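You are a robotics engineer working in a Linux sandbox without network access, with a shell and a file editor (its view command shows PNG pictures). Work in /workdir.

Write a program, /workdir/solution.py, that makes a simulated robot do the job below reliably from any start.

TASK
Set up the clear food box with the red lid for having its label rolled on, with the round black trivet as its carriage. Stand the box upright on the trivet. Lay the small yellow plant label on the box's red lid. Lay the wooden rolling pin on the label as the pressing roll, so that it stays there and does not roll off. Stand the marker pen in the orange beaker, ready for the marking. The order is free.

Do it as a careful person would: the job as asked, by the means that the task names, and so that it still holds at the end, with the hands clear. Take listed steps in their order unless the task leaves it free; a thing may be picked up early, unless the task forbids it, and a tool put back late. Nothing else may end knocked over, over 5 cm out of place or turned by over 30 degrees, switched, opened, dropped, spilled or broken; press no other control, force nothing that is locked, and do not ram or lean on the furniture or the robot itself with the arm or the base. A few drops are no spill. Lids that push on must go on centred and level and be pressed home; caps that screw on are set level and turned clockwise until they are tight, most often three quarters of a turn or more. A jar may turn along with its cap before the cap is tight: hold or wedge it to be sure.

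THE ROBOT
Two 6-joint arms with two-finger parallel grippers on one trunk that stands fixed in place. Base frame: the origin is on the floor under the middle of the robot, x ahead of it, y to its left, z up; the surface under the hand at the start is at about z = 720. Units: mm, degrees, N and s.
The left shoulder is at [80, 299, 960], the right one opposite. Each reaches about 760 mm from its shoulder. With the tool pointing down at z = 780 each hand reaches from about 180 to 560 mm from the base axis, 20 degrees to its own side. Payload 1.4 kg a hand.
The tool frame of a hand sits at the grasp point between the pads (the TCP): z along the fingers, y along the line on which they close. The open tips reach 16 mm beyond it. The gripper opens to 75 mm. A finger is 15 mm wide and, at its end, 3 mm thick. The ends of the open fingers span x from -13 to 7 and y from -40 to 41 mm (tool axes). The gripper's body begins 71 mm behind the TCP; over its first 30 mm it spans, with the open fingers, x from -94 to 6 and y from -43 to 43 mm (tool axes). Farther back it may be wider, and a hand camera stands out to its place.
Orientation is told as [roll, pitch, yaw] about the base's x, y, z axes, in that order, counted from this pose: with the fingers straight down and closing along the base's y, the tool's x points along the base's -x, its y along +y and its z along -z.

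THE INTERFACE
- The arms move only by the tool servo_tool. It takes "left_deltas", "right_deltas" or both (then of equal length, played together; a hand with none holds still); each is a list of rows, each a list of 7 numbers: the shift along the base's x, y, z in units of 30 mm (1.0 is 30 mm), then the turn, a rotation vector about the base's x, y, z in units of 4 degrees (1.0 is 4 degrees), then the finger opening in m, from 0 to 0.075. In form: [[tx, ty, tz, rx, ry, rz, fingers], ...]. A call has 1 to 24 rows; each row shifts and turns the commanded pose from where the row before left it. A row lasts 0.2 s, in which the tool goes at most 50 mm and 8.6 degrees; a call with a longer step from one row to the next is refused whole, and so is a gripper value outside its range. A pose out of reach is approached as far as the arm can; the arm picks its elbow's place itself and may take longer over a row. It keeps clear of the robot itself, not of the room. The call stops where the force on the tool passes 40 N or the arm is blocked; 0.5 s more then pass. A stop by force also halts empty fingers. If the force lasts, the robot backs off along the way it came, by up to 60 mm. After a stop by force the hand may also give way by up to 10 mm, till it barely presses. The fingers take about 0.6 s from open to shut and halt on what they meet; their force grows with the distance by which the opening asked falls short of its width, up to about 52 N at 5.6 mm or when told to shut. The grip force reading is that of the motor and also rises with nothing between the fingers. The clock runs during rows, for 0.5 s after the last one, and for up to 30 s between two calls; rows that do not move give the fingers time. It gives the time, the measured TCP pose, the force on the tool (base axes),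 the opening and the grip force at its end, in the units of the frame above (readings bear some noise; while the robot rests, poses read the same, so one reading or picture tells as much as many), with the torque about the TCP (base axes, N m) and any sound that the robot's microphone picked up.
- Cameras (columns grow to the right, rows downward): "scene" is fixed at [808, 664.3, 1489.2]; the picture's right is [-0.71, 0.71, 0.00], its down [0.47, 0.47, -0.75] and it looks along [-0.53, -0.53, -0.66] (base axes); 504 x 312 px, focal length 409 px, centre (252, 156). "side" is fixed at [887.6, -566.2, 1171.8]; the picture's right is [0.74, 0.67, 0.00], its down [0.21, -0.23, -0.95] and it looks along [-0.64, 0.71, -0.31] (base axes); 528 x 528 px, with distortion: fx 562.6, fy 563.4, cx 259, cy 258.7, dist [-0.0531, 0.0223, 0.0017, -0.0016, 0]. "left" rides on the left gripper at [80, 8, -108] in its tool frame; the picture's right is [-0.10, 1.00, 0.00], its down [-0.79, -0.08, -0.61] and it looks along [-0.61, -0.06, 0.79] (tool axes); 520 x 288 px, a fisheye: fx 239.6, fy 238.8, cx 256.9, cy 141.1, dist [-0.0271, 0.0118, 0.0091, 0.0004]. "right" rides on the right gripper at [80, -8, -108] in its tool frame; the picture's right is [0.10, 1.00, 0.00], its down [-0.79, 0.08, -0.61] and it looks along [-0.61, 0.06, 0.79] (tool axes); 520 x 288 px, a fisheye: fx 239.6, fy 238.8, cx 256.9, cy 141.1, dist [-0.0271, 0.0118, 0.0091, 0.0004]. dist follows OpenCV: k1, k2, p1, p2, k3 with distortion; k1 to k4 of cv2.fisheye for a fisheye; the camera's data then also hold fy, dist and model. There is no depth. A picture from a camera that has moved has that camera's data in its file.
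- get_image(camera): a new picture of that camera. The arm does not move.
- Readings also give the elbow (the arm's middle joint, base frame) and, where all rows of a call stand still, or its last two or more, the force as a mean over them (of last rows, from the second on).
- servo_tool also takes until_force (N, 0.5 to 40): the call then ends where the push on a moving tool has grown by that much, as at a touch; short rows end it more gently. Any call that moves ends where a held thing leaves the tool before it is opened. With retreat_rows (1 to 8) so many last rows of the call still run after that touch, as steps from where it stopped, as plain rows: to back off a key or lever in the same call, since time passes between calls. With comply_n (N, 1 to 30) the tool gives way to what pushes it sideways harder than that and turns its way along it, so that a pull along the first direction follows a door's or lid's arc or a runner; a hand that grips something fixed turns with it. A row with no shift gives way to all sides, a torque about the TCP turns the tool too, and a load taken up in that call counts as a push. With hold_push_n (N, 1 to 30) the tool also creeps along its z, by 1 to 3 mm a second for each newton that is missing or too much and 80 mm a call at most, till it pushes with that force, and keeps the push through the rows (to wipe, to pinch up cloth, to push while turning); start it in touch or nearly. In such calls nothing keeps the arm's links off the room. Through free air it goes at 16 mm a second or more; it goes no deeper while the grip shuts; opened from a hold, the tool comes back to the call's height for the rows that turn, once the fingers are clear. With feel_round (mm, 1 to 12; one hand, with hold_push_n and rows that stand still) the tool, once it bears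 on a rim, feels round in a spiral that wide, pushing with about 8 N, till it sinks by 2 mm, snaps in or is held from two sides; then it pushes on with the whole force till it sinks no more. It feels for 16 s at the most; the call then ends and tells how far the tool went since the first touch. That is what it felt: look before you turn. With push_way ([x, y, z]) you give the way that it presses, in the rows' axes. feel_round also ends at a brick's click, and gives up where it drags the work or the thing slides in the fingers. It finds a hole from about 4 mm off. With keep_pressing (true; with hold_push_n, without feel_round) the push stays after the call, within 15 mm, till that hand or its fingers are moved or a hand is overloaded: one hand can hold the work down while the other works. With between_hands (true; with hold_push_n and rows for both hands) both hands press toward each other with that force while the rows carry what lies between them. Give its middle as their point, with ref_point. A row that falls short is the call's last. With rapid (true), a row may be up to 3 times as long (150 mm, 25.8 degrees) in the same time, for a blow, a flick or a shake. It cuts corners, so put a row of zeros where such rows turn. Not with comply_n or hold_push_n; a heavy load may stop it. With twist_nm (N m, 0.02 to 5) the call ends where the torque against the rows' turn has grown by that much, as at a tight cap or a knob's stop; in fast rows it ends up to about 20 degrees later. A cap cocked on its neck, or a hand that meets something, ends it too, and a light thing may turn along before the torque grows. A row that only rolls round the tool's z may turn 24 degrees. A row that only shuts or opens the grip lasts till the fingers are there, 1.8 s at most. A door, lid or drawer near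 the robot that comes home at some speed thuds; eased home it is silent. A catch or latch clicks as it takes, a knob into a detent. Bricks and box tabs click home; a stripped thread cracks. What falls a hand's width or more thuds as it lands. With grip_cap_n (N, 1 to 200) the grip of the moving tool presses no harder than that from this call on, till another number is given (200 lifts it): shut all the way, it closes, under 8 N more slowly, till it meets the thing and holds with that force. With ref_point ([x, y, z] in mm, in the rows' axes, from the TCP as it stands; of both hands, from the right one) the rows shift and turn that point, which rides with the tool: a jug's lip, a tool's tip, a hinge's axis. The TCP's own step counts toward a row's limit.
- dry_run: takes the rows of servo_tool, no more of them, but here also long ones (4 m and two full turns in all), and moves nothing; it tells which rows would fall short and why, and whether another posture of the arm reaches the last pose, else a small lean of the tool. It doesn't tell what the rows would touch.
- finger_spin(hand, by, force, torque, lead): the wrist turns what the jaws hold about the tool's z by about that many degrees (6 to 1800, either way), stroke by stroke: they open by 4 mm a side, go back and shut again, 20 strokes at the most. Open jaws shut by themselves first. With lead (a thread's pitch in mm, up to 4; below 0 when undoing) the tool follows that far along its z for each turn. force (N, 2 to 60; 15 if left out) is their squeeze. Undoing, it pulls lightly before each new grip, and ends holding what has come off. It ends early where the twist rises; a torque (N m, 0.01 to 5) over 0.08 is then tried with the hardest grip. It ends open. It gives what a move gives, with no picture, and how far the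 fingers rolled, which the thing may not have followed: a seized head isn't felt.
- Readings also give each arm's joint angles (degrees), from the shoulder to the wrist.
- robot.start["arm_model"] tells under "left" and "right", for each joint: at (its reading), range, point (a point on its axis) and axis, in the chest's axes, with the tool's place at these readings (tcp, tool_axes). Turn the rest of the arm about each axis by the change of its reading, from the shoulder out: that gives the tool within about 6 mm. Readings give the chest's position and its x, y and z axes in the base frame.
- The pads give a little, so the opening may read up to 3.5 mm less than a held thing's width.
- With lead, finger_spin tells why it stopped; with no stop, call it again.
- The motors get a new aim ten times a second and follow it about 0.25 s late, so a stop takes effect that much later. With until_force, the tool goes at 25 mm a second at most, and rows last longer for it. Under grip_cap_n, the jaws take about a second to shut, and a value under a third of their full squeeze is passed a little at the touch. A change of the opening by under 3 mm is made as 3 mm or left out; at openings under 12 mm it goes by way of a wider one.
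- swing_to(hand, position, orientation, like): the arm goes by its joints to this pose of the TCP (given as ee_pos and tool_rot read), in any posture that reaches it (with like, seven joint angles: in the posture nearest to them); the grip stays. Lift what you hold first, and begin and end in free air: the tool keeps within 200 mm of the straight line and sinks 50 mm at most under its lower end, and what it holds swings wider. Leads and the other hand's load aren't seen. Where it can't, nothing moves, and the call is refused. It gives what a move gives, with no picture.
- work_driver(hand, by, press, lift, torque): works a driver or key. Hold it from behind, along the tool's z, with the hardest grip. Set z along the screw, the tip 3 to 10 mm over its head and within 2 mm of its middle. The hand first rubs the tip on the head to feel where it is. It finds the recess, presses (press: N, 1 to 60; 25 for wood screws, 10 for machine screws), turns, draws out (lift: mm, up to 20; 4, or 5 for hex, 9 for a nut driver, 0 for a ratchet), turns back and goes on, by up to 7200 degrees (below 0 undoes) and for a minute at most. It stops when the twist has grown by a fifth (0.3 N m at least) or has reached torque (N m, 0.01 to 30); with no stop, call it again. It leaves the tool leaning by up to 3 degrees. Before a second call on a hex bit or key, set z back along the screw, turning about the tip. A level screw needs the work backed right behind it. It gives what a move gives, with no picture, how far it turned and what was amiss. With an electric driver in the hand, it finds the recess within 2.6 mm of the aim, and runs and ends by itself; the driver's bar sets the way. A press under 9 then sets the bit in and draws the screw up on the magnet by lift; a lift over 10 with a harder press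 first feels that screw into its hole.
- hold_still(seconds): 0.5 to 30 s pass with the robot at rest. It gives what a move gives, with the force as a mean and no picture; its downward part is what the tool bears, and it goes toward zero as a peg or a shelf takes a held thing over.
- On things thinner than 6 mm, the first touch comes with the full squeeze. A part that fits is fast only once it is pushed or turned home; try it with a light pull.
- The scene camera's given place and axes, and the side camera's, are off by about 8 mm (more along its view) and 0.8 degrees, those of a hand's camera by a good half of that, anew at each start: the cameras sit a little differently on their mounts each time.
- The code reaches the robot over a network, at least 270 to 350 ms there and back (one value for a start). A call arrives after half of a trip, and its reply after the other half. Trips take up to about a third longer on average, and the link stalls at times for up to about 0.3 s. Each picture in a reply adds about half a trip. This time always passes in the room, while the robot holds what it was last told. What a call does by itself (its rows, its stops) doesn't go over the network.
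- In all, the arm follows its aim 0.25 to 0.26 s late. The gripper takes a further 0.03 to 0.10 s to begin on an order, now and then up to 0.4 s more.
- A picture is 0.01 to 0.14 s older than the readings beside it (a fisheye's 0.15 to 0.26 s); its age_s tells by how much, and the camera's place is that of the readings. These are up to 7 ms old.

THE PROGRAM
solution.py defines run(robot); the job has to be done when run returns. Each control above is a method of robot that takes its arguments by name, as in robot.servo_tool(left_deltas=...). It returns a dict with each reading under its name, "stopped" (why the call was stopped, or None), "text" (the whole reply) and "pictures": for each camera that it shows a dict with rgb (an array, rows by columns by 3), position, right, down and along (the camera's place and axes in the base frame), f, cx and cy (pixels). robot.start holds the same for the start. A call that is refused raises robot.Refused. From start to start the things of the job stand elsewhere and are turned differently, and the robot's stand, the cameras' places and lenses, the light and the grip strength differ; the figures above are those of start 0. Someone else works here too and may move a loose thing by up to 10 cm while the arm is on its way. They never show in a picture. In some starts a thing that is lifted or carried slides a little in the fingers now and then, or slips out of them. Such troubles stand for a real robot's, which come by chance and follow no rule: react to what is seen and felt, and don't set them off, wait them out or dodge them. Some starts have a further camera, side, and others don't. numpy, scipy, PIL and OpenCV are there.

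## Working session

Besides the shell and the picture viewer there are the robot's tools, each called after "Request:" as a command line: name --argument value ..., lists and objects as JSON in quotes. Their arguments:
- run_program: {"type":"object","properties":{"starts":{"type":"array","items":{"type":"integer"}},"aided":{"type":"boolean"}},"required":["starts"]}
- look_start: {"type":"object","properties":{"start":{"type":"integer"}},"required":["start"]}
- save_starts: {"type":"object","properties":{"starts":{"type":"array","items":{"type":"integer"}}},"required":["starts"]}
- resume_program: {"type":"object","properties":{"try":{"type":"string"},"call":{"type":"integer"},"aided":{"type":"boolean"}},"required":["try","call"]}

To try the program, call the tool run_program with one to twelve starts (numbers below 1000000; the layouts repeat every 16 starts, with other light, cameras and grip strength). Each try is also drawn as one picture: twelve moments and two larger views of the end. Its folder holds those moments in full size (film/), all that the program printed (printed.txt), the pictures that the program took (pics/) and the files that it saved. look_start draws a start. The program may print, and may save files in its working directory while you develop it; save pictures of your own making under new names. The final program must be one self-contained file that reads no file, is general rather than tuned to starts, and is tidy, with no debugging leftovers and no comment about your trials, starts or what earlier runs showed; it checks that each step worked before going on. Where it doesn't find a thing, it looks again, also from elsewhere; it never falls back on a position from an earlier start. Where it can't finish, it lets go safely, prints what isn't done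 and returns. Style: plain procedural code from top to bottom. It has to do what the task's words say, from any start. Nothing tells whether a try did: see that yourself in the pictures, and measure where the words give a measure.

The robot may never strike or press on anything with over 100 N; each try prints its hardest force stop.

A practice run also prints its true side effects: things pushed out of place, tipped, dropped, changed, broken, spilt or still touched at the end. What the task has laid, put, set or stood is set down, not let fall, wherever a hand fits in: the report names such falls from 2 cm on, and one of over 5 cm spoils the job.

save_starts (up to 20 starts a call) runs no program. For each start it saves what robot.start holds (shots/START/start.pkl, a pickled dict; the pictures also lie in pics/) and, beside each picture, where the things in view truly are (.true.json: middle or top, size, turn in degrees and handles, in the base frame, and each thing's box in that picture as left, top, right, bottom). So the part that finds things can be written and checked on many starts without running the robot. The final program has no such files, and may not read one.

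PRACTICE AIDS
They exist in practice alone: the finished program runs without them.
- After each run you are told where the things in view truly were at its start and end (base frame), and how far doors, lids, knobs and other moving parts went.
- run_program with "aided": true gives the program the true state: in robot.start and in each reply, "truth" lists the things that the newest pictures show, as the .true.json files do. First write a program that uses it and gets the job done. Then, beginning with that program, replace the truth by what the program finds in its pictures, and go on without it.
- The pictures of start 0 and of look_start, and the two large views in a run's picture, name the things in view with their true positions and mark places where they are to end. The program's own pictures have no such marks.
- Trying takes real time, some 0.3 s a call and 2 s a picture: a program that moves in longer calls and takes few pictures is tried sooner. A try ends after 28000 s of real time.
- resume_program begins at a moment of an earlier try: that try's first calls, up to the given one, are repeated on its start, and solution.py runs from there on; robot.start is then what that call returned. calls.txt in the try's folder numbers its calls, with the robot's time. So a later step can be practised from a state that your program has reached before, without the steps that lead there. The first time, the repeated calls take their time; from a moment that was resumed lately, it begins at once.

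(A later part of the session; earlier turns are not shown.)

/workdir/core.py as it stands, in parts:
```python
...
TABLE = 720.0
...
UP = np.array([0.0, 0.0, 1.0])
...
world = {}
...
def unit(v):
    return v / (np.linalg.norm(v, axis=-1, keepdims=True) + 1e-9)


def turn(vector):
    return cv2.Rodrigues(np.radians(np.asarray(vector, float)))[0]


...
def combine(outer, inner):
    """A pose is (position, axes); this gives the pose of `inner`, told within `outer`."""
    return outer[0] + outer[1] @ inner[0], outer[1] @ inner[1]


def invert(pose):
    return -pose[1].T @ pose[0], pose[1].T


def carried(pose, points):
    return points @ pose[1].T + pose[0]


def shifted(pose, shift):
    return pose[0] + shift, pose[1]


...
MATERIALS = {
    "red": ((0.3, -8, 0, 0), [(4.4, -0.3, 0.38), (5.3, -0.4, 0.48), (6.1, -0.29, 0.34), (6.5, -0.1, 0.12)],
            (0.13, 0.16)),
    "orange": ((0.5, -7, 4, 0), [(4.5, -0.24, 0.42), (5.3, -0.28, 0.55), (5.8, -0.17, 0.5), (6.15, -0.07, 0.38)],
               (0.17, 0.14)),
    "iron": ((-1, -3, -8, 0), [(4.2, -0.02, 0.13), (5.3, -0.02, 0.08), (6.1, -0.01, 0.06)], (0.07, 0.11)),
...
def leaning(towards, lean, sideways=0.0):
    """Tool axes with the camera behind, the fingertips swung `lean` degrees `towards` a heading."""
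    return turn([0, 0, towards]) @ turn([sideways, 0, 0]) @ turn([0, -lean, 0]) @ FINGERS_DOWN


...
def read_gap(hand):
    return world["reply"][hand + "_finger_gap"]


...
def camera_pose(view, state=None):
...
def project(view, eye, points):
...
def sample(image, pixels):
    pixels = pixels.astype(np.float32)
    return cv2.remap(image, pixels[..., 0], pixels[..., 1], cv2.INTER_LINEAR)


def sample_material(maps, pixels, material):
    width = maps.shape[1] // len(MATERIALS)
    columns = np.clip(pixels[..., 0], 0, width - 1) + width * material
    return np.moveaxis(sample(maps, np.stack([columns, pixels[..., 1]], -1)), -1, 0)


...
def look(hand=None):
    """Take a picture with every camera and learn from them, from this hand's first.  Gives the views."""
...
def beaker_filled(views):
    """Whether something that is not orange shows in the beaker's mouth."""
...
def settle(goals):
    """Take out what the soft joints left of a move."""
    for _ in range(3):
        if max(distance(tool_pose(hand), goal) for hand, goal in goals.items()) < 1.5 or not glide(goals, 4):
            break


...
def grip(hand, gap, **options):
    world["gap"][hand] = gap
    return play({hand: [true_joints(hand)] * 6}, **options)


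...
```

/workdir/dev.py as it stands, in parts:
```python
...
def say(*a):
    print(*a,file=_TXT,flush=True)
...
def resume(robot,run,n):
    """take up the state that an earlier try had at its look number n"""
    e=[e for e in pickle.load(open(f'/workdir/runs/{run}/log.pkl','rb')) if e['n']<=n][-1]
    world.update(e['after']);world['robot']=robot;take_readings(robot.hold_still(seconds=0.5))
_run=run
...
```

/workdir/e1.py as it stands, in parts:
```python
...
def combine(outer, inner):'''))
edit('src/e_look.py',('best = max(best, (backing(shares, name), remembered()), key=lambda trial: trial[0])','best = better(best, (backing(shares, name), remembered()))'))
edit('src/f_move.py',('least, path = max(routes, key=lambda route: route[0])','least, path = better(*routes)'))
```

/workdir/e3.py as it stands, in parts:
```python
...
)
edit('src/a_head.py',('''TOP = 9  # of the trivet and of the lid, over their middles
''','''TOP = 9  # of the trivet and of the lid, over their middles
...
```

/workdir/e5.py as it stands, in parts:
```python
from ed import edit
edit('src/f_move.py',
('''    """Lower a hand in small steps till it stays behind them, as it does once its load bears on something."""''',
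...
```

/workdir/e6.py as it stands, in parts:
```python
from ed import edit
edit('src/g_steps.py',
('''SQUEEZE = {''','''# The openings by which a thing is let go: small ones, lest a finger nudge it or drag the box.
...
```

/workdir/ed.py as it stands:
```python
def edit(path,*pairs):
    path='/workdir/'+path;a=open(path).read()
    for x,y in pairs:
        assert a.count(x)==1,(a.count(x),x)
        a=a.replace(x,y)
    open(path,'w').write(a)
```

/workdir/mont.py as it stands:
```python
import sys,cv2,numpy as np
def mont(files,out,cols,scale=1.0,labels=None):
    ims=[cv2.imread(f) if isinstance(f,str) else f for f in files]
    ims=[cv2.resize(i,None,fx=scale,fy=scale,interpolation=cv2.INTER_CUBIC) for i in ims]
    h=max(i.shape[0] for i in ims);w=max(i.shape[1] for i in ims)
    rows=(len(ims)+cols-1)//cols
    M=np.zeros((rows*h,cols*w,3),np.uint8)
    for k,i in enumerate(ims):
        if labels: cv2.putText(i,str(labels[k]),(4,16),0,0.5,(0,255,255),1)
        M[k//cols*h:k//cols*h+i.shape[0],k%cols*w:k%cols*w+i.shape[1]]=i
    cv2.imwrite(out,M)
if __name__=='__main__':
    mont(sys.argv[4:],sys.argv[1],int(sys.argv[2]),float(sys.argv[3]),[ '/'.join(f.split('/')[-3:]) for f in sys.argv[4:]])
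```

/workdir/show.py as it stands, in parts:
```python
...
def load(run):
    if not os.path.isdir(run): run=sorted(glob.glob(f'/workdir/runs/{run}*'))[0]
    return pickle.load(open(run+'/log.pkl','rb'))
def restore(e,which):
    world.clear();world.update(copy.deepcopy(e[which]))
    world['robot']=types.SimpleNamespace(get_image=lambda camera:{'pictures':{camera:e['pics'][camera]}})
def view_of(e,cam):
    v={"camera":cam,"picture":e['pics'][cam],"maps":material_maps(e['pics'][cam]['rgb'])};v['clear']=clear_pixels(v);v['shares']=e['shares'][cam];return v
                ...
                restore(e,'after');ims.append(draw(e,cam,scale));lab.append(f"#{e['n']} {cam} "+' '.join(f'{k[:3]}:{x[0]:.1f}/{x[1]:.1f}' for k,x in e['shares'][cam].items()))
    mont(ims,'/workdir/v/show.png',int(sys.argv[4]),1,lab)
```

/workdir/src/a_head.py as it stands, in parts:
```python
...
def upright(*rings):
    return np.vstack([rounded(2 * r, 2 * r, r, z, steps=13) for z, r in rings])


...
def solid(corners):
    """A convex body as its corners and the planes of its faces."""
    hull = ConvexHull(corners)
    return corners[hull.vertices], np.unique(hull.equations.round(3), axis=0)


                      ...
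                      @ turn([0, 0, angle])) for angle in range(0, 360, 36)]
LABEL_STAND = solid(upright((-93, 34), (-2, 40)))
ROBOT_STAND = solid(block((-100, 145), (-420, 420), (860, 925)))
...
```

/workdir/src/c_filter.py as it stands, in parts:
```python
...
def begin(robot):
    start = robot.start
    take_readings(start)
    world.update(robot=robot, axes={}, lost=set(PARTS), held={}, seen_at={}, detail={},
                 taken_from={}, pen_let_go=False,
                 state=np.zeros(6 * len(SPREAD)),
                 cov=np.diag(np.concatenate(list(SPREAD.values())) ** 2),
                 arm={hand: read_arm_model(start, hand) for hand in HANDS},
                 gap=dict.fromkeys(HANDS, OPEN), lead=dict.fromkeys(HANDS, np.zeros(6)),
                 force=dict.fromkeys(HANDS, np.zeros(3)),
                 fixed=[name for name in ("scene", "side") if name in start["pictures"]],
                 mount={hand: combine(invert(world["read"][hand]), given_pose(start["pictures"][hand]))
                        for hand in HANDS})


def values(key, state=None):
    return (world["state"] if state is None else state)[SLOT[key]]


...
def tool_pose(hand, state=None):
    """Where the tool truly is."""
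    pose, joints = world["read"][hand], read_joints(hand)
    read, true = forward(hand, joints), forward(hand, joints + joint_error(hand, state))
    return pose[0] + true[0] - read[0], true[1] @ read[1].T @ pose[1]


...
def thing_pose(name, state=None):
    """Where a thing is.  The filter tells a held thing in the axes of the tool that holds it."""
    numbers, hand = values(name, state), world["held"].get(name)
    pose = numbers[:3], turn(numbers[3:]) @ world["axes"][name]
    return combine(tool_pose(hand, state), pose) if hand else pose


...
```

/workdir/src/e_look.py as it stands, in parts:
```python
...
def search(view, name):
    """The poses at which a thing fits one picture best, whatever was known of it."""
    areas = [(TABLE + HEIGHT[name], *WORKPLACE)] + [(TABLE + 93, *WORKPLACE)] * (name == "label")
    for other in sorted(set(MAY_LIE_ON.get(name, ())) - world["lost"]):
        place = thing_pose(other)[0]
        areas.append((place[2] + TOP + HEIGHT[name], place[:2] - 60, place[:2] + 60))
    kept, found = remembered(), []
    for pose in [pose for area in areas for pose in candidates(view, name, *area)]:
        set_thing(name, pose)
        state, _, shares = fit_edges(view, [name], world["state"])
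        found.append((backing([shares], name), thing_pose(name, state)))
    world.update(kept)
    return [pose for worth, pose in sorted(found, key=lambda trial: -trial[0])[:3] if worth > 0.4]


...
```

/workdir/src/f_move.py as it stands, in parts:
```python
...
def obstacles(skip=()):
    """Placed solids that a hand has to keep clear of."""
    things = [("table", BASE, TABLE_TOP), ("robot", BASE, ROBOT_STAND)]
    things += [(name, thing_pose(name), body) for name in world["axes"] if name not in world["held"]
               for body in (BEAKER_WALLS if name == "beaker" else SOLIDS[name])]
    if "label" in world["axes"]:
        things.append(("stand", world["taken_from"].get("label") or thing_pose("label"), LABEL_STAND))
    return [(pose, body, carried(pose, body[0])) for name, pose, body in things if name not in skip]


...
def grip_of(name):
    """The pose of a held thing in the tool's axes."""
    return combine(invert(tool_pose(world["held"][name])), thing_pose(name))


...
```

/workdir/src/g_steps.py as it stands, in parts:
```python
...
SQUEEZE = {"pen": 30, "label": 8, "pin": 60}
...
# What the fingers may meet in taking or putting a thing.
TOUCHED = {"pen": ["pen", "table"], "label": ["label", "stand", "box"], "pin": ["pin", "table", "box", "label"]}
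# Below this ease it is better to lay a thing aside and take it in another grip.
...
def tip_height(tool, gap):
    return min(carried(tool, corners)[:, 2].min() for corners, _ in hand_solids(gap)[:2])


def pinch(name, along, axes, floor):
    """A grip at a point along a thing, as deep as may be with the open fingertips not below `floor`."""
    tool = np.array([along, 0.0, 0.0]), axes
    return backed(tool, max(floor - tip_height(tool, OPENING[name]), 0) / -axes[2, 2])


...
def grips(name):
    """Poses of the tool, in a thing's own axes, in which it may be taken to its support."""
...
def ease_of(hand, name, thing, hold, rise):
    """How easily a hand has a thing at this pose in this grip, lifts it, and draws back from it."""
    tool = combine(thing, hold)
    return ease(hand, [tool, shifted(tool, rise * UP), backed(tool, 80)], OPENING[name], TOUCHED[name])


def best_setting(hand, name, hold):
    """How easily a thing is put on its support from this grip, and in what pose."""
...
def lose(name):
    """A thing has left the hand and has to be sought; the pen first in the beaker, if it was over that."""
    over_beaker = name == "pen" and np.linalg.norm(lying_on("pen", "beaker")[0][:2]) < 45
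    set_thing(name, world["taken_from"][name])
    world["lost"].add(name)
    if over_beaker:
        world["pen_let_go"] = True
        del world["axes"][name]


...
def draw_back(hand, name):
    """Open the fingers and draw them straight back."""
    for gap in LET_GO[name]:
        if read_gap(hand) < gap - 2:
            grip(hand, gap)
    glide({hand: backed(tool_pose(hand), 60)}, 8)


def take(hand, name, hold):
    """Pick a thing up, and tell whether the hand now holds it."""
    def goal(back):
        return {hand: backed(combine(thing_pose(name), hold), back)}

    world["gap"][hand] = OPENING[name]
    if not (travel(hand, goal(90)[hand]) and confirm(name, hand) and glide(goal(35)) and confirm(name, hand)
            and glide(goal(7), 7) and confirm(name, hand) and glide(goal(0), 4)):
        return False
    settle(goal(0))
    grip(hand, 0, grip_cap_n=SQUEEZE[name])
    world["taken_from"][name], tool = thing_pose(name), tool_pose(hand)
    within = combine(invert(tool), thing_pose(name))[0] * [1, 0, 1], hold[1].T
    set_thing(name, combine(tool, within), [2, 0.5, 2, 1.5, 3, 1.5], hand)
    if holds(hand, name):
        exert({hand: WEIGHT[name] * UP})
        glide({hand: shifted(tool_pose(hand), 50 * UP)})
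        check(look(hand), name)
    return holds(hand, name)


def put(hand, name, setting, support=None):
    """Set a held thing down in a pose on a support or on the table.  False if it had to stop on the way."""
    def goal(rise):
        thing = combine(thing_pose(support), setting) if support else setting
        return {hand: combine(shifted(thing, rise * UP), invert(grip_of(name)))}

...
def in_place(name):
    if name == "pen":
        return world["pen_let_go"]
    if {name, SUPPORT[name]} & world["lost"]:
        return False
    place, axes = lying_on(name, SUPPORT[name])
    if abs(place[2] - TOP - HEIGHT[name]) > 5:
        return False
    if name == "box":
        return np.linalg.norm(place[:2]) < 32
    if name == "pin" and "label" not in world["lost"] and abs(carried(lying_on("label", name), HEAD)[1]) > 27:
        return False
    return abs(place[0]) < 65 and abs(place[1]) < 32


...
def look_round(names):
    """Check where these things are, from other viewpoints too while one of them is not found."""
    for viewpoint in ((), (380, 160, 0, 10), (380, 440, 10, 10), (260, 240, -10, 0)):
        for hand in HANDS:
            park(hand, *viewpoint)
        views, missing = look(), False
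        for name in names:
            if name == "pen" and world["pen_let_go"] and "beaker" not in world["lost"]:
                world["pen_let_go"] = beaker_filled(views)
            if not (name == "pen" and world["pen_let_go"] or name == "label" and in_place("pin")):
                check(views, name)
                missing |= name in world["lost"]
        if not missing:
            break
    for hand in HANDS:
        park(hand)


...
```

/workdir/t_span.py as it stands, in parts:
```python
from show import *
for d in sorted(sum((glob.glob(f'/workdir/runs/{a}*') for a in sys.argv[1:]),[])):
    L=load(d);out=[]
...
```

```bash
cd /workdir && cat > e7.py <<'EOF'
from ed import edit
edit('src/g_steps.py',
('''TOUCHED = {"pen": ["pen", "table"], "label": ["label", "stand", "box"], "pin": ["pin", "table", "box", "label"]}''',
'''TOUCHED = {"pen": ["pen", "table"], "label": ["label", "table", "stand", "box"],
           "pin": ["pin", "table", "box", "label"]}'''),
('''    world["taken_from"][name], tool = thing_pose(name), tool_pose(hand)
''','''    world["taken_from"][name], tool = thing_pose(name), tool_pose(hand)
    world["found_at"].setdefault(name, thing_pose(name))
'''))
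edit('src/f_move.py',('world["taken_from"].get("label") or thing_pose("label")','world["found_at"].get("label") or thing_pose("label")'))
edit('src/c_filter.py',('taken_from={}, pen_let_go','found_at={}, taken_from={}, pen_let_go'))
edit('dev.py',("world.update(e['after']);","world.update(e['after']);world.setdefault('found_at',dict(world['taken_from']));"))
EOF
python3 e7.py && cat > x_lab.py <<'EOF'
def run(robot):
    resume(robot,'025_start47',187)
    hand='left';allg=grips('label');global_grips=grips
    for k,(lean,ang) in enumerate(((30,20),(30,40),(10,0),(0,30),(20,20),(40,20))):
        if 'label' in world['held']:
            pose=(np.array([480,240,730.]),turn([0,0,ang]))
            pose=shifted(pose,(TABLE+3-tip_height(combine(pose,invert(grip_of('label'))),16))*UP)
            say(put(hand,'label',pose))
        draw_back(hand,'label');lose('label')
        look_round(['label'])
        say('  >> label',lean,thing_pose('label')[0],_T.get('label',[0])[0])
        hold=max([pinch('label',0,leaning(end,lean),-6) for end in (0,180)],key=lambda h:ease_of(hand,'label',thing_pose('label'),h,50))
        take(hand,'label',hold);say('  >> after',thing_pose('label')[0],_T.get('label',[0,0,0])[0],_T.get('label',[0,0,0])[2])
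EOF
python3 build.py x_lab.py
```

```text
(no output)
```

Request:
resume_program --try "025_start47" --call 187 --aided true

```text
start 47: the program ran to its end; ended at 993 s after 261 calls; force stops 1, the hardest at 40 N; side effects: plant label on the floor; plant label was dropped, not set down; picture: runs/027_start47/film.png
truly, at the start (base frame, mm): food box middle [540.0, -177.0, 750.0], turned -90.0 degrees; trivet middle [550.0, 3.0, 729.0], turned -90.0 degrees; plant label middle [650.0, 163.0, 813.0], turned -90.0 degrees; lid middle [540.0, -177.0, 779.0], turned -90.0 degrees; rolling pin middle [385.0, 48.0, 748.0], turned -94.0 degrees; marker pen middle [519.0, 210.0, 729.0], turned 64.0 degrees; orange beaker middle [676.0, 283.0, 778.0], turned 83.0 degrees
truly, at the end (base frame, mm): food box middle [552.0, 1.0, 768.0], turned -92.0 degrees; trivet middle [550.0, 3.0, 729.0], turned -90.0 degrees; plant label middle [45.0, 679.0, 1.0], turned 141.0 degrees; lid middle [552.0, 1.0, 797.0], turned -92.0 degrees; rolling pin middle [385.0, 48.0, 748.0], turned -94.0 degrees; marker pen middle [687.0, 279.0, 789.0], turned -30.0 degrees; orange beaker middle [676.0, 283.0, 778.0], turned 83.0 degrees; tumbler middle [650.0, 163.0, 766.0], turned -90.0 degrees; kitchen scale tare button middle [764.0, -42.0, 739.0], slid to -0.0 (shut 0.0, open 2.0)
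truly, parts that move: kitchen scale tare button slides from 0 (shut) to 2 (open) mm: -0 at the start, -0 to -0 on the way, -0 at the end
```

```bash
cd /workdir && grep -vE "look [0-9]|park|best_|^ \[|put<" runs/027_start47/dev.txt | sed 's/  */ /g' | cut -c1-140 | head -75
```

```text
#1 t=284 resume<_run_code {'seconds': 0.5} 0 l [648.3 168. 869.1] F[ 1.1 -0.2 -1.8] gap 10.2 g20 | r [ 336.7 -334.4 989.6] F[ 1.5 0.2 -0.2] 
 >> put ['left', 'label'] 7s True
True
 >> release label rel [-78. 240. -68.] tilt 1 box [552. 1. 797.]
#26 t=317 grip<draw_back<draw_back 6 l [471.9 241.9 736.6] F[-2.8 -0.2 2. ] gap 15.8 g0 
#27 t=320 glide<draw_back<draw_back 13 l [434.1 231.7 781.6] F[ 1.8 0. -2.3] gap 15.8 g0 
 check label 4s CHANGED None -> [480.6 240.4 721. ] [6,-1,0]
 >> label 30 [480.6 240.4 721. ] [475. 241. 721.]
#35 t=338 travel<take<g 16 l [422.9 225.1 803.6] F[-0.5 0.3 2.7] gap 32.0 g0 
#42 t=346 glide<take<g 10 l [453.1 233.9 760.3] F[-2.7 0.1 1.6] gap 32.0 g0 
#49 t=353 glide<take<g 8 l [467.7 239.1 735.2] F[-2.6 -0.2 3.4] gap 32.0 g0 
#56 t=360 glide<take<g 4 l [468.2 240.1 734.9] F[-7.3 -1.2 8.3] gap 32.0 g0 
#57 t=362 glide<settle<take<g 4 l [468.6 240. 734.6] F[-9.5 1.1 13.8] gap 31.7 g0 
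#58 t=364 glide<settle<take<g 4 l [468.8 240. 734. ] F[-9.6 -0.1 19.3] gap 31.7 g0 
#59 t=366 glide<settle<take<g 4 l [468.8 239.9 733.8] F[-11.4 0.7 25.1] gap 31.7 g0 
#60 t=367 grip<take<g {'grip_cap_n': 8} 6 l [469.3 234.3 735.2] F[-11.1 -0.4 24.4] gap 18.8 g0 STOP stopped in row 1 (left hand): the force 
#61 t=370 exert<holds<take<g 8 l [472.4 234.1 736. ] F[-0.2 -0. 1.4] gap 9.9 g22 
 >> take ['left', 'label'] 7s False
 >> after [480.4 240.3 721. ] [475. 241. 721.] 0
#62 t=373 grip<draw_back<draw_back 6 l [471.2 234.7 735.8] F[-1.6 0. 0.7] gap 15.8 g0 
#63 t=376 glide<draw_back<draw_back 13 l [440.2 227.6 784.3] F[ 2.6 0.5 -1.4] gap 15.8 g0 
 check label 4s CHANGED None -> [483.5 235.5 721.1] [6,-1,0]
 >> label 30 [483.5 235.5 721.1] [478. 236. 721.]
#71 t=393 travel<take<g 15 l [426.5 222.5 806. ] F[-0.4 1.9 1.5] gap 32.0 g0 
#78 t=401 glide<take<g 10 l [454.4 230.4 757.4] F[-2.5 0.1 1.5] gap 32.0 g0 
#85 t=409 glide<take<g 8 l [470.4 235. 735.1] F[-3. -0.1 2.1] gap 32.0 g0 
#92 t=416 glide<take<g 4 l [471.1 235.3 734.8] F[-8.2 -0.3 7.6] gap 31.7 g0 
#93 t=418 glide<settle<take<g 4 l [471.4 235.4 734.4] F[-10.9 0.1 14.5] gap 31.7 g0 
#94 t=419 glide<settle<take<g 4 l [471.6 235.4 734.2] F[-12. 0.9 18.8] gap 31.7 g0 
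#95 t=421 glide<settle<take<g 4 l [471.5 235.4 733.7] F[-12.4 -0.1 24.8] gap 31.4 g0 
#96 t=428 grip<take<g {'grip_cap_n': 8} 6 l [472.6 233. 733.6] F[-12.6 -0.5 24. ] gap 23.8 g5 
#97 t=430 exert<holds<take<g 8 l [472.6 233. 733.6] F[-12.8 -0.4 24.3] gap 23.8 g6 
 >> take ['left', 'label'] 7s False
 >> after [483.3 235.4 721.1] [478. 236. 721.] 0
#98 t=434 glide<draw_back<draw_back 13 l [454.1 230.4 761.9] F[ 3.3 0.6 -2.4] gap 9.9 g21 
 check label 19s same LOST
 check label 18s same LOST
 check label 14s same LOST
 check label 15s same LOST
 >> label 10 [483.3 235.4 721.1] [250. 244. 971.]
#132 t=559 travel<take<g 16 l [461. 231.4 818.5] F[-4. 1.8 1. ] gap 32.0 g0 
 text: ['heard: thud, thud']
 check label 14s same LOST
 >> take ['left', 'label'] 16s False
 >> after [483.3 235.4 721.1] [ 45. 679. 1.] 0
#139 t=582 glide<draw_back<draw_back 13 l [451.2 227.4 876.6] F[ 0.4 1.1 -2.1] gap 32.0 g0 
 check label 17s same LOST
 check label 15s same LOST
 check label 14s same LOST
 check label 16s same LOST
 >> label 0 [483.3 235.4 721.1] 0
#173 t=702 travel<take<g 18 l [477. 235.7 821.1] F[-6.4 1.4 0.2] gap 32.0 g0 
 check label 14s same LOST
 >> take ['left', 'label'] 16s False
 >> after [483.3 235.4 721.1] [ 45. 679. 1.] 0
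#180 t=725 glide<draw_back<draw_back 13 l [478.7 235.1 878. ] F[ 0.8 0. -2. ] gap 32.0 g0 
 check label 17s same LOST
 check label 15s same LOST
 check label 14s same LOST
 check label 16s same LOST
 >> label 20 [483.3 235.4 721.1] 0
#214 t=846 travel<take<g 15 l [447.8 225.6 814.7] F[-1. 0.8 1.3] gap 32.0 g0 
 check label 15s same LOST
 >> take ['left', 'label'] 17s False
 >> after [483.3 235.4 721.1] [ 45. 679. 1.] 0
#221 t=870 glide<draw_back<draw_back 13 l [429.3 220. 870.5] F[ 1.1 0.6 -3.2] gap 32.0 g0 
 check label 17s same LOST
 check label 14s same LOST
 check label 13s same LOST
 check label 16s same LOST
 >> label 40 [483.3 235.4 721.1] 0
#255 t=989 travel<take<g 17 l [412.8 218.5 792.7] F[ 1. -0.1 1.9] gap 32.0 g0 
 check label 16s same LOST
 >> take ['left', 'label'] 19s False
 >> after [483.3 235.4 721.1] [ 45. 679. 1.] 0
```

```bash
cd /workdir && cat > e8.py <<'EOF'
from ed import edit
edit('src/g_steps.py',
('''        if read_gap(hand) < gap - 2:
''','''        if world["gap"][hand] < gap:
'''),
('''    settle(goal(0))
    grip(hand, 0''','''    # Round a label that lies flat the fingertips now bear on the surface; more pressure would keep them from shutting.
    if name != "label" or thing_pose(name)[0][2] > TABLE + STAND_HEIGHT - 3:
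        settle(goal(0))
    grip(hand, 0'''))
edit('src/a_head.py',('''LABEL_STAND = solid(upright((-93, 34), (-2, 40)))''','''STAND_HEIGHT = 93  # of the label on the glass that it lies on at first
LABEL_STAND = solid(upright((-STAND_HEIGHT, 34), (-2, 40)))'''))
edit('src/e_look.py',('TABLE + 93','TABLE + STAND_HEIGHT'))
EOF
python3 e8.py && python3 - <<'EOF'
a=open('/workdir/x_lab.py').read()
a=a.replace("        say('  >> label',lean","        if 'label' in world['lost']: break\n        say('  >> label',lean")
a+='''    if 'label' in world['held']:
        put(hand,'label',best_setting(hand,'label',invert(grip_of('label')))[1],'box');draw_back(hand,'label');look_round(['label']);say(in_place('label'))
'''
open('/workdir/x_lab.py','w').write(a)
EOF
python3 build.py x_lab.py
```

```text
(no output)
```

Request:
resume_program --try "025_start47" --call 187 --aided true

```text
start 47: the program ran to its end; ended at 845 s after 382 calls; force stops 1, the hardest at 40 N; side effects: plant label is still touched; picture: runs/028_start47/film.png
truly, at the start (base frame, mm): food box middle [540.0, -177.0, 750.0], turned -90.0 degrees; trivet middle [550.0, 3.0, 729.0], turned -90.0 degrees; plant label middle [650.0, 163.0, 813.0], turned -90.0 degrees; lid middle [540.0, -177.0, 779.0], turned -90.0 degrees; rolling pin middle [385.0, 48.0, 748.0], turned -94.0 degrees; marker pen middle [519.0, 210.0, 729.0], turned 64.0 degrees; orange beaker middle [676.0, 283.0, 778.0], turned 83.0 degrees
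truly, at the end (base frame, mm): food box middle [552.0, 1.0, 768.0], turned -92.0 degrees; trivet middle [550.0, 3.0, 729.0], turned -90.0 degrees; plant label middle [475.0, 238.0, 721.0], turned -68.0 degrees; lid middle [552.0, 1.0, 797.0], turned -92.0 degrees; rolling pin middle [385.0, 48.0, 748.0], turned -94.0 degrees; marker pen middle [687.0, 279.0, 789.0], turned -30.0 degrees; orange beaker middle [676.0, 283.0, 778.0], turned 83.0 degrees; tumbler middle [650.0, 163.0, 766.0], turned -90.0 degrees; plastic canister middle [863.0, 263.0, 819.0], turned -87.0 degrees; kitchen scale tare button middle [764.0, -42.0, 739.0], slid to -0.0 (shut 0.0, open 2.0); blue canister cap middle [859.0, 339.0, 907.0], turned -87.0 degrees; kitchen scale middle [850.0, 13.0, 729.0], turned -90.0 degrees
truly, parts that move: kitchen scale tare button slides from 0 (shut) to 2 (open) mm: -0 at the start, -0 to -0 on the way, -0 at the end
```

```bash
cd /workdir && grep -E "grip<take|exert<|>> (label|after|take|release)|STOP|glide<take<g +[345] " runs/028_start47/dev.txt | sed 's/  */ /g' | cut -c1-130
```

```text
 >> release label rel [-79. 241. -69.] tilt 1 box [552. 1. 797.]
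 >> label 30 [479.7 241.9 721.1] [474. 242. 721.]
#57 t=363 glide<take<g 4 l [469.2 242.1 734.7] F[-7. 0.4 6.7] gap 32.0 g0 
#58 t=367 grip<take<g {'grip_cap_n': 8} 6 l [476.6 242.6 735. ] F[-3.1 0.1 4.4] gap 10.2 g17 
#59 t=369 exert<take<g 8 l [476.5 242.7 734.9] F[-1.3 0. 3.7] gap 10.2 g17 
 >> take ['left', 'label'] 11s True
 >> after [478.7 241. 763.3] [473. 241. 763.] 1
 >> release label rel [-78. 241. -73.] tilt 0 box [552. 1. 797.]
 >> label 30 [480.3 241.1 721.2] [474. 242. 721.]
#122 t=459 glide<take<g 4 l [471.1 239.9 735. ] F[-5.5 0. 5.1] gap 32.0 g0 
#123 t=462 grip<take<g {'grip_cap_n': 8} 6 l [473.7 243. 735. ] F[-3.9 0.3 4.3] gap 10.2 g11 
#124 t=465 exert<take<g 8 l [473.7 243. 735. ] F[-2.9 0. 4.3] gap 10.2 g11 
 >> take ['left', 'label'] 10s True
 >> after [478.7 241.2 763.4] [473. 241. 763.] 1
 >> release label rel [-81. 240. -72.] tilt 1 box [552. 1. 797.]
 >> label 10 [476.9 239.6 721.1] [471. 241. 721.]
#187 t=569 glide<take<g 4 l [472.9 241.4 736. ] F[-1. -0.4 5.1] gap 32.3 g0 
#188 t=573 grip<take<g {'grip_cap_n': 8} 6 l [473.8 242. 735.8] F[-0.5 -0.3 5.4] gap 9.9 g23 
#189 t=575 exert<take<g 8 l [473.8 242. 735.8] F[ 0.4 -0.6 5.7] gap 9.9 g23 
 >> take ['left', 'label'] 26s True
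 >> after [474.8 241.5 761.6] [469. 241. 762.] 1
 >> release label rel [-77. 238. -72.] tilt 1 box [552. 1. 797.]
 >> label 0 [481.6 238. 721.2] [475. 239. 721.]
#252 t=661 glide<take<g 4 l [472.6 240.4 736.2] F[-3. -0.5 2.7] gap 32.0 g0 
#253 t=664 grip<take<g {'grip_cap_n': 8} 6 l [474.7 240.7 736.1] F[-4. -0.3 4.2] gap 10.6 g6 
#254 t=667 exert<take<g 8 l [474.7 240.8 736.1] F[-4.9 -0.2 4.5] gap 10.6 g6 
 >> take ['left', 'label'] 8s True
 >> after [485.8 238.8 762. ] [481. 240. 762.] 1
 >> release label rel [-78. 237. -74.] tilt 2 box [552. 1. 797.]
 >> label 20 [480.4 237.1 721. ] [474. 238. 721.]
#315 t=747 glide<take<g 4 l [472.4 238.1 735.6] F[-2. 0.1 4.6] gap 31.4 g0 
#316 t=750 grip<take<g {'grip_cap_n': 8} 6 l [476. 239.4 735.7] F[-2.9 0.1 3.9] gap 9.9 g20 
#317 t=753 exert<take<g 8 l [476.1 239.4 735.7] F[-2.8 0.2 4.2] gap 9.9 g19 
 >> take ['left', 'label'] 11s True
 >> after [479.6 236.8 764.4] [474. 237. 765.] 0
 >> release label rel [-78. 240. -74.] tilt 0 box [552. 1. 797.]
 >> label 40 [480.2 239.2 721.1] [474. 240. 721.]
#380 t=840 glide<take<g 4 l [465.7 239.4 733.8] F[-8.5 -0.8 8.8] gap 31.7 g0 
#381 t=841 grip<take<g {'grip_cap_n': 8} 6 l [467.8 237.4 734. ] F[-8.1 -0. 10.3] gap 25.7 g1 STOP stopped in row 1 (left hand): t
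#382 t=844 exert<holds<take<g 8 l [468.1 237.5 734.1] F[ 0. -0.7 0.7] gap 9.9 g23 
 >> take ['left', 'label'] 7s False
 >> after [480.1 239.2 721.1] [474. 240. 721.] 0
```

```bash
cd /workdir && cat > e9.py <<'EOF'
from ed import edit
edit('src/g_steps.py',
('''    grip(hand, 0, grip_cap_n=SQUEEZE[name])
''','''    if not grip(hand, 0, grip_cap_n=SQUEEZE[name]):
        grip(hand, 0)
'''),
('''        world["pen_let_go"] = True
        del world["axes"][name]
''','''        world["pen"] = "let go"
        del world["axes"][name]
'''),
('''        return world["pen_let_go"]
''','''        return world["pen"] == "in the beaker"
'''),
('''        views, missing = look(), False
        for name in names:
            if name == "pen" and world["pen_let_go"] and "beaker" not in world["lost"]:
                world["pen_let_go"] = beaker_filled(views)
            if not (name == "pen" and world["pen_let_go"] or name == "label" and in_place("pin")):
''','''        views, missing = look(), False
        for name in names:
            if name == "pen" and world["pen"] == "let go" and "beaker" not in world["lost"] and beaker_filled(views):
                world["pen"] = "in the beaker"
                lose(name)
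            if not (name == "pen" and in_place("pen") or name == "label" and in_place("pin")):
'''))
edit('src/c_filter.py',('pen_let_go=False','pen="outside"'))
EOF
cat > t_fill.py <<'EOF'
from show import *
def shares_(views):
    mouth = carried(thing_pose("beaker"), upright(*[(56, radius) for radius in range(8, 38, 4)]))
    out={}
    for view in views:
        eye = camera_pose(view);pixels = project(view, eye, mouth)[None];clear = sample(view["clear"], pixels) > 0.9
        if clear.mean() > 0.5 and unit(eye[0] - mouth.mean(0))[2] > 0.2:
            suits = sample_material(view["maps"], pixels, list(MATERIALS).index("orange"))[1]
            out[view['camera'][:2]]=round(float((suits[clear] < 0.1).mean()),2)
    return out
for d in sorted(sum((glob.glob(f'/workdir/runs/{a}*') for a in sys.argv[1:]),[])):
    L=load(d);r=[]
    for e in (L[0],next(e for e in L if e['before'].get('pen_let_go'))):
        restore(e,'after');r.append(shares_([view_of(e,c) for c in e['pics']]))
    print(d.split('/')[-1],'empty',max(r[0].values(),default=None),'filled',r[1])
EOF
python3 t_fill.py 021 024 025
```

```text
021_start1 empty 0.0 filled {'le': 0.38, 'sc': 0.08, 'si': 0.27}
021_start13 empty 0.25 filled {'le': 0.28, 'sc': 0.22, 'si': 0.11}
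021_start4 empty 0.3 filled {'le': 0.31, 'ri': 0.11, 'sc': 0.3, 'si': 0.3}
021_start9 empty 0.0 filled {'le': 0.3, 'ri': 0.0, 'sc': 0.12, 'si': 0.27}
024_start16 empty 0.01 filled {'ri': 0.41, 'sc': 0.13, 'si': 0.1}
024_start19 empty 0.13 filled {'le': 0.15, 'ri': 0.23, 'sc': 0.08, 'si': 0.07}
024_start22 empty 0.0 filled {'ri': 0.22, 'sc': 0.18, 'si': 0.11}
024_start23 empty 0.12 filled {'sc': 0.15, 'si': 0.24}
024_start24 empty 0.28 filled {'le': 0.21, 'sc': 0.29, 'si': 0.1}
024_start26 empty 0.06 filled {'le': 0.17, 'sc': 0.11, 'si': 0.06}
024_start30 empty 0.49 filled {'le': 0.18, 'ri': 0.32, 'sc': 0.09, 'si': 0.12}
024_start31 empty 0.0 filled {'le': 0.2, 'sc': 0.1, 'si': 0.07}
025_start27 empty 0.0 filled {'le': 0.33, 'ri': 0.09, 'sc': 0.08, 'si': 0.27}
025_start33 empty 0.59 filled {'le': 0.35, 'ri': 0.0, 'sc': 0.1, 'si': 0.11}
025_start35 empty 0.06 filled {'le': 0.13, 'ri': 0.2, 'sc': 0.19, 'si': 0.11}
025_start39 empty 0.0 filled {'sc': 0.09, 'si': 0.12}
025_start40 empty 0.28 filled {'le': 0.29, 'sc': 0.45, 'si': 0.08}
025_start42 empty 0.03 filled {'le': 0.3, 'sc': 0.07, 'si': 0.02}
025_start45 empty 0.18 filled {'le': 0.31, 'sc': 0.34, 'si': 0.19}
025_start47 empty 0.0 filled {'le': 0.35, 'sc': 0.26, 'si': 0.06}
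```

```bash
cd /workdir && cat > t_fill2.py <<'EOF'
from show import *
rows=[]
for d in sorted(sum((glob.glob(f'/workdir/runs/{a}*') for a in sys.argv[1:]),[]))[:16]:
    L=load(d);r=[]
    for cam in('scene','left'):
      for e in (L[0],next(e for e in L if e['before'].get('pen_let_go'))):
        restore(e,'after');v={'camera':cam,'picture':e['pics'][cam]};eye=camera_pose(v);c=thing_pose('beaker')[0]+45*UP
        p=project(v,eye,c);s=70*v['picture']['f']/np.linalg.norm(c-eye[0])
        M=np.array([[s/70,0,p[0]-s],[0,s/70,p[1]-s]])
        r.append(cv2.warpAffine(v['picture']['rgb'][...,::-1].copy(),M,(140,140),flags=cv2.WARP_INVERSE_MAP|cv2.INTER_CUBIC))
    im=np.hstack(r);cv2.putText(im,d[-2:],(2,12),0,.45,(0,255,0));rows.append(im)
cv2.imwrite('v/show.png',np.hstack([np.vstack(rows[:8]),np.vstack(rows[8:16])]))
EOF
python3 t_fill2.py 024 025
```

```text
(no output)
```

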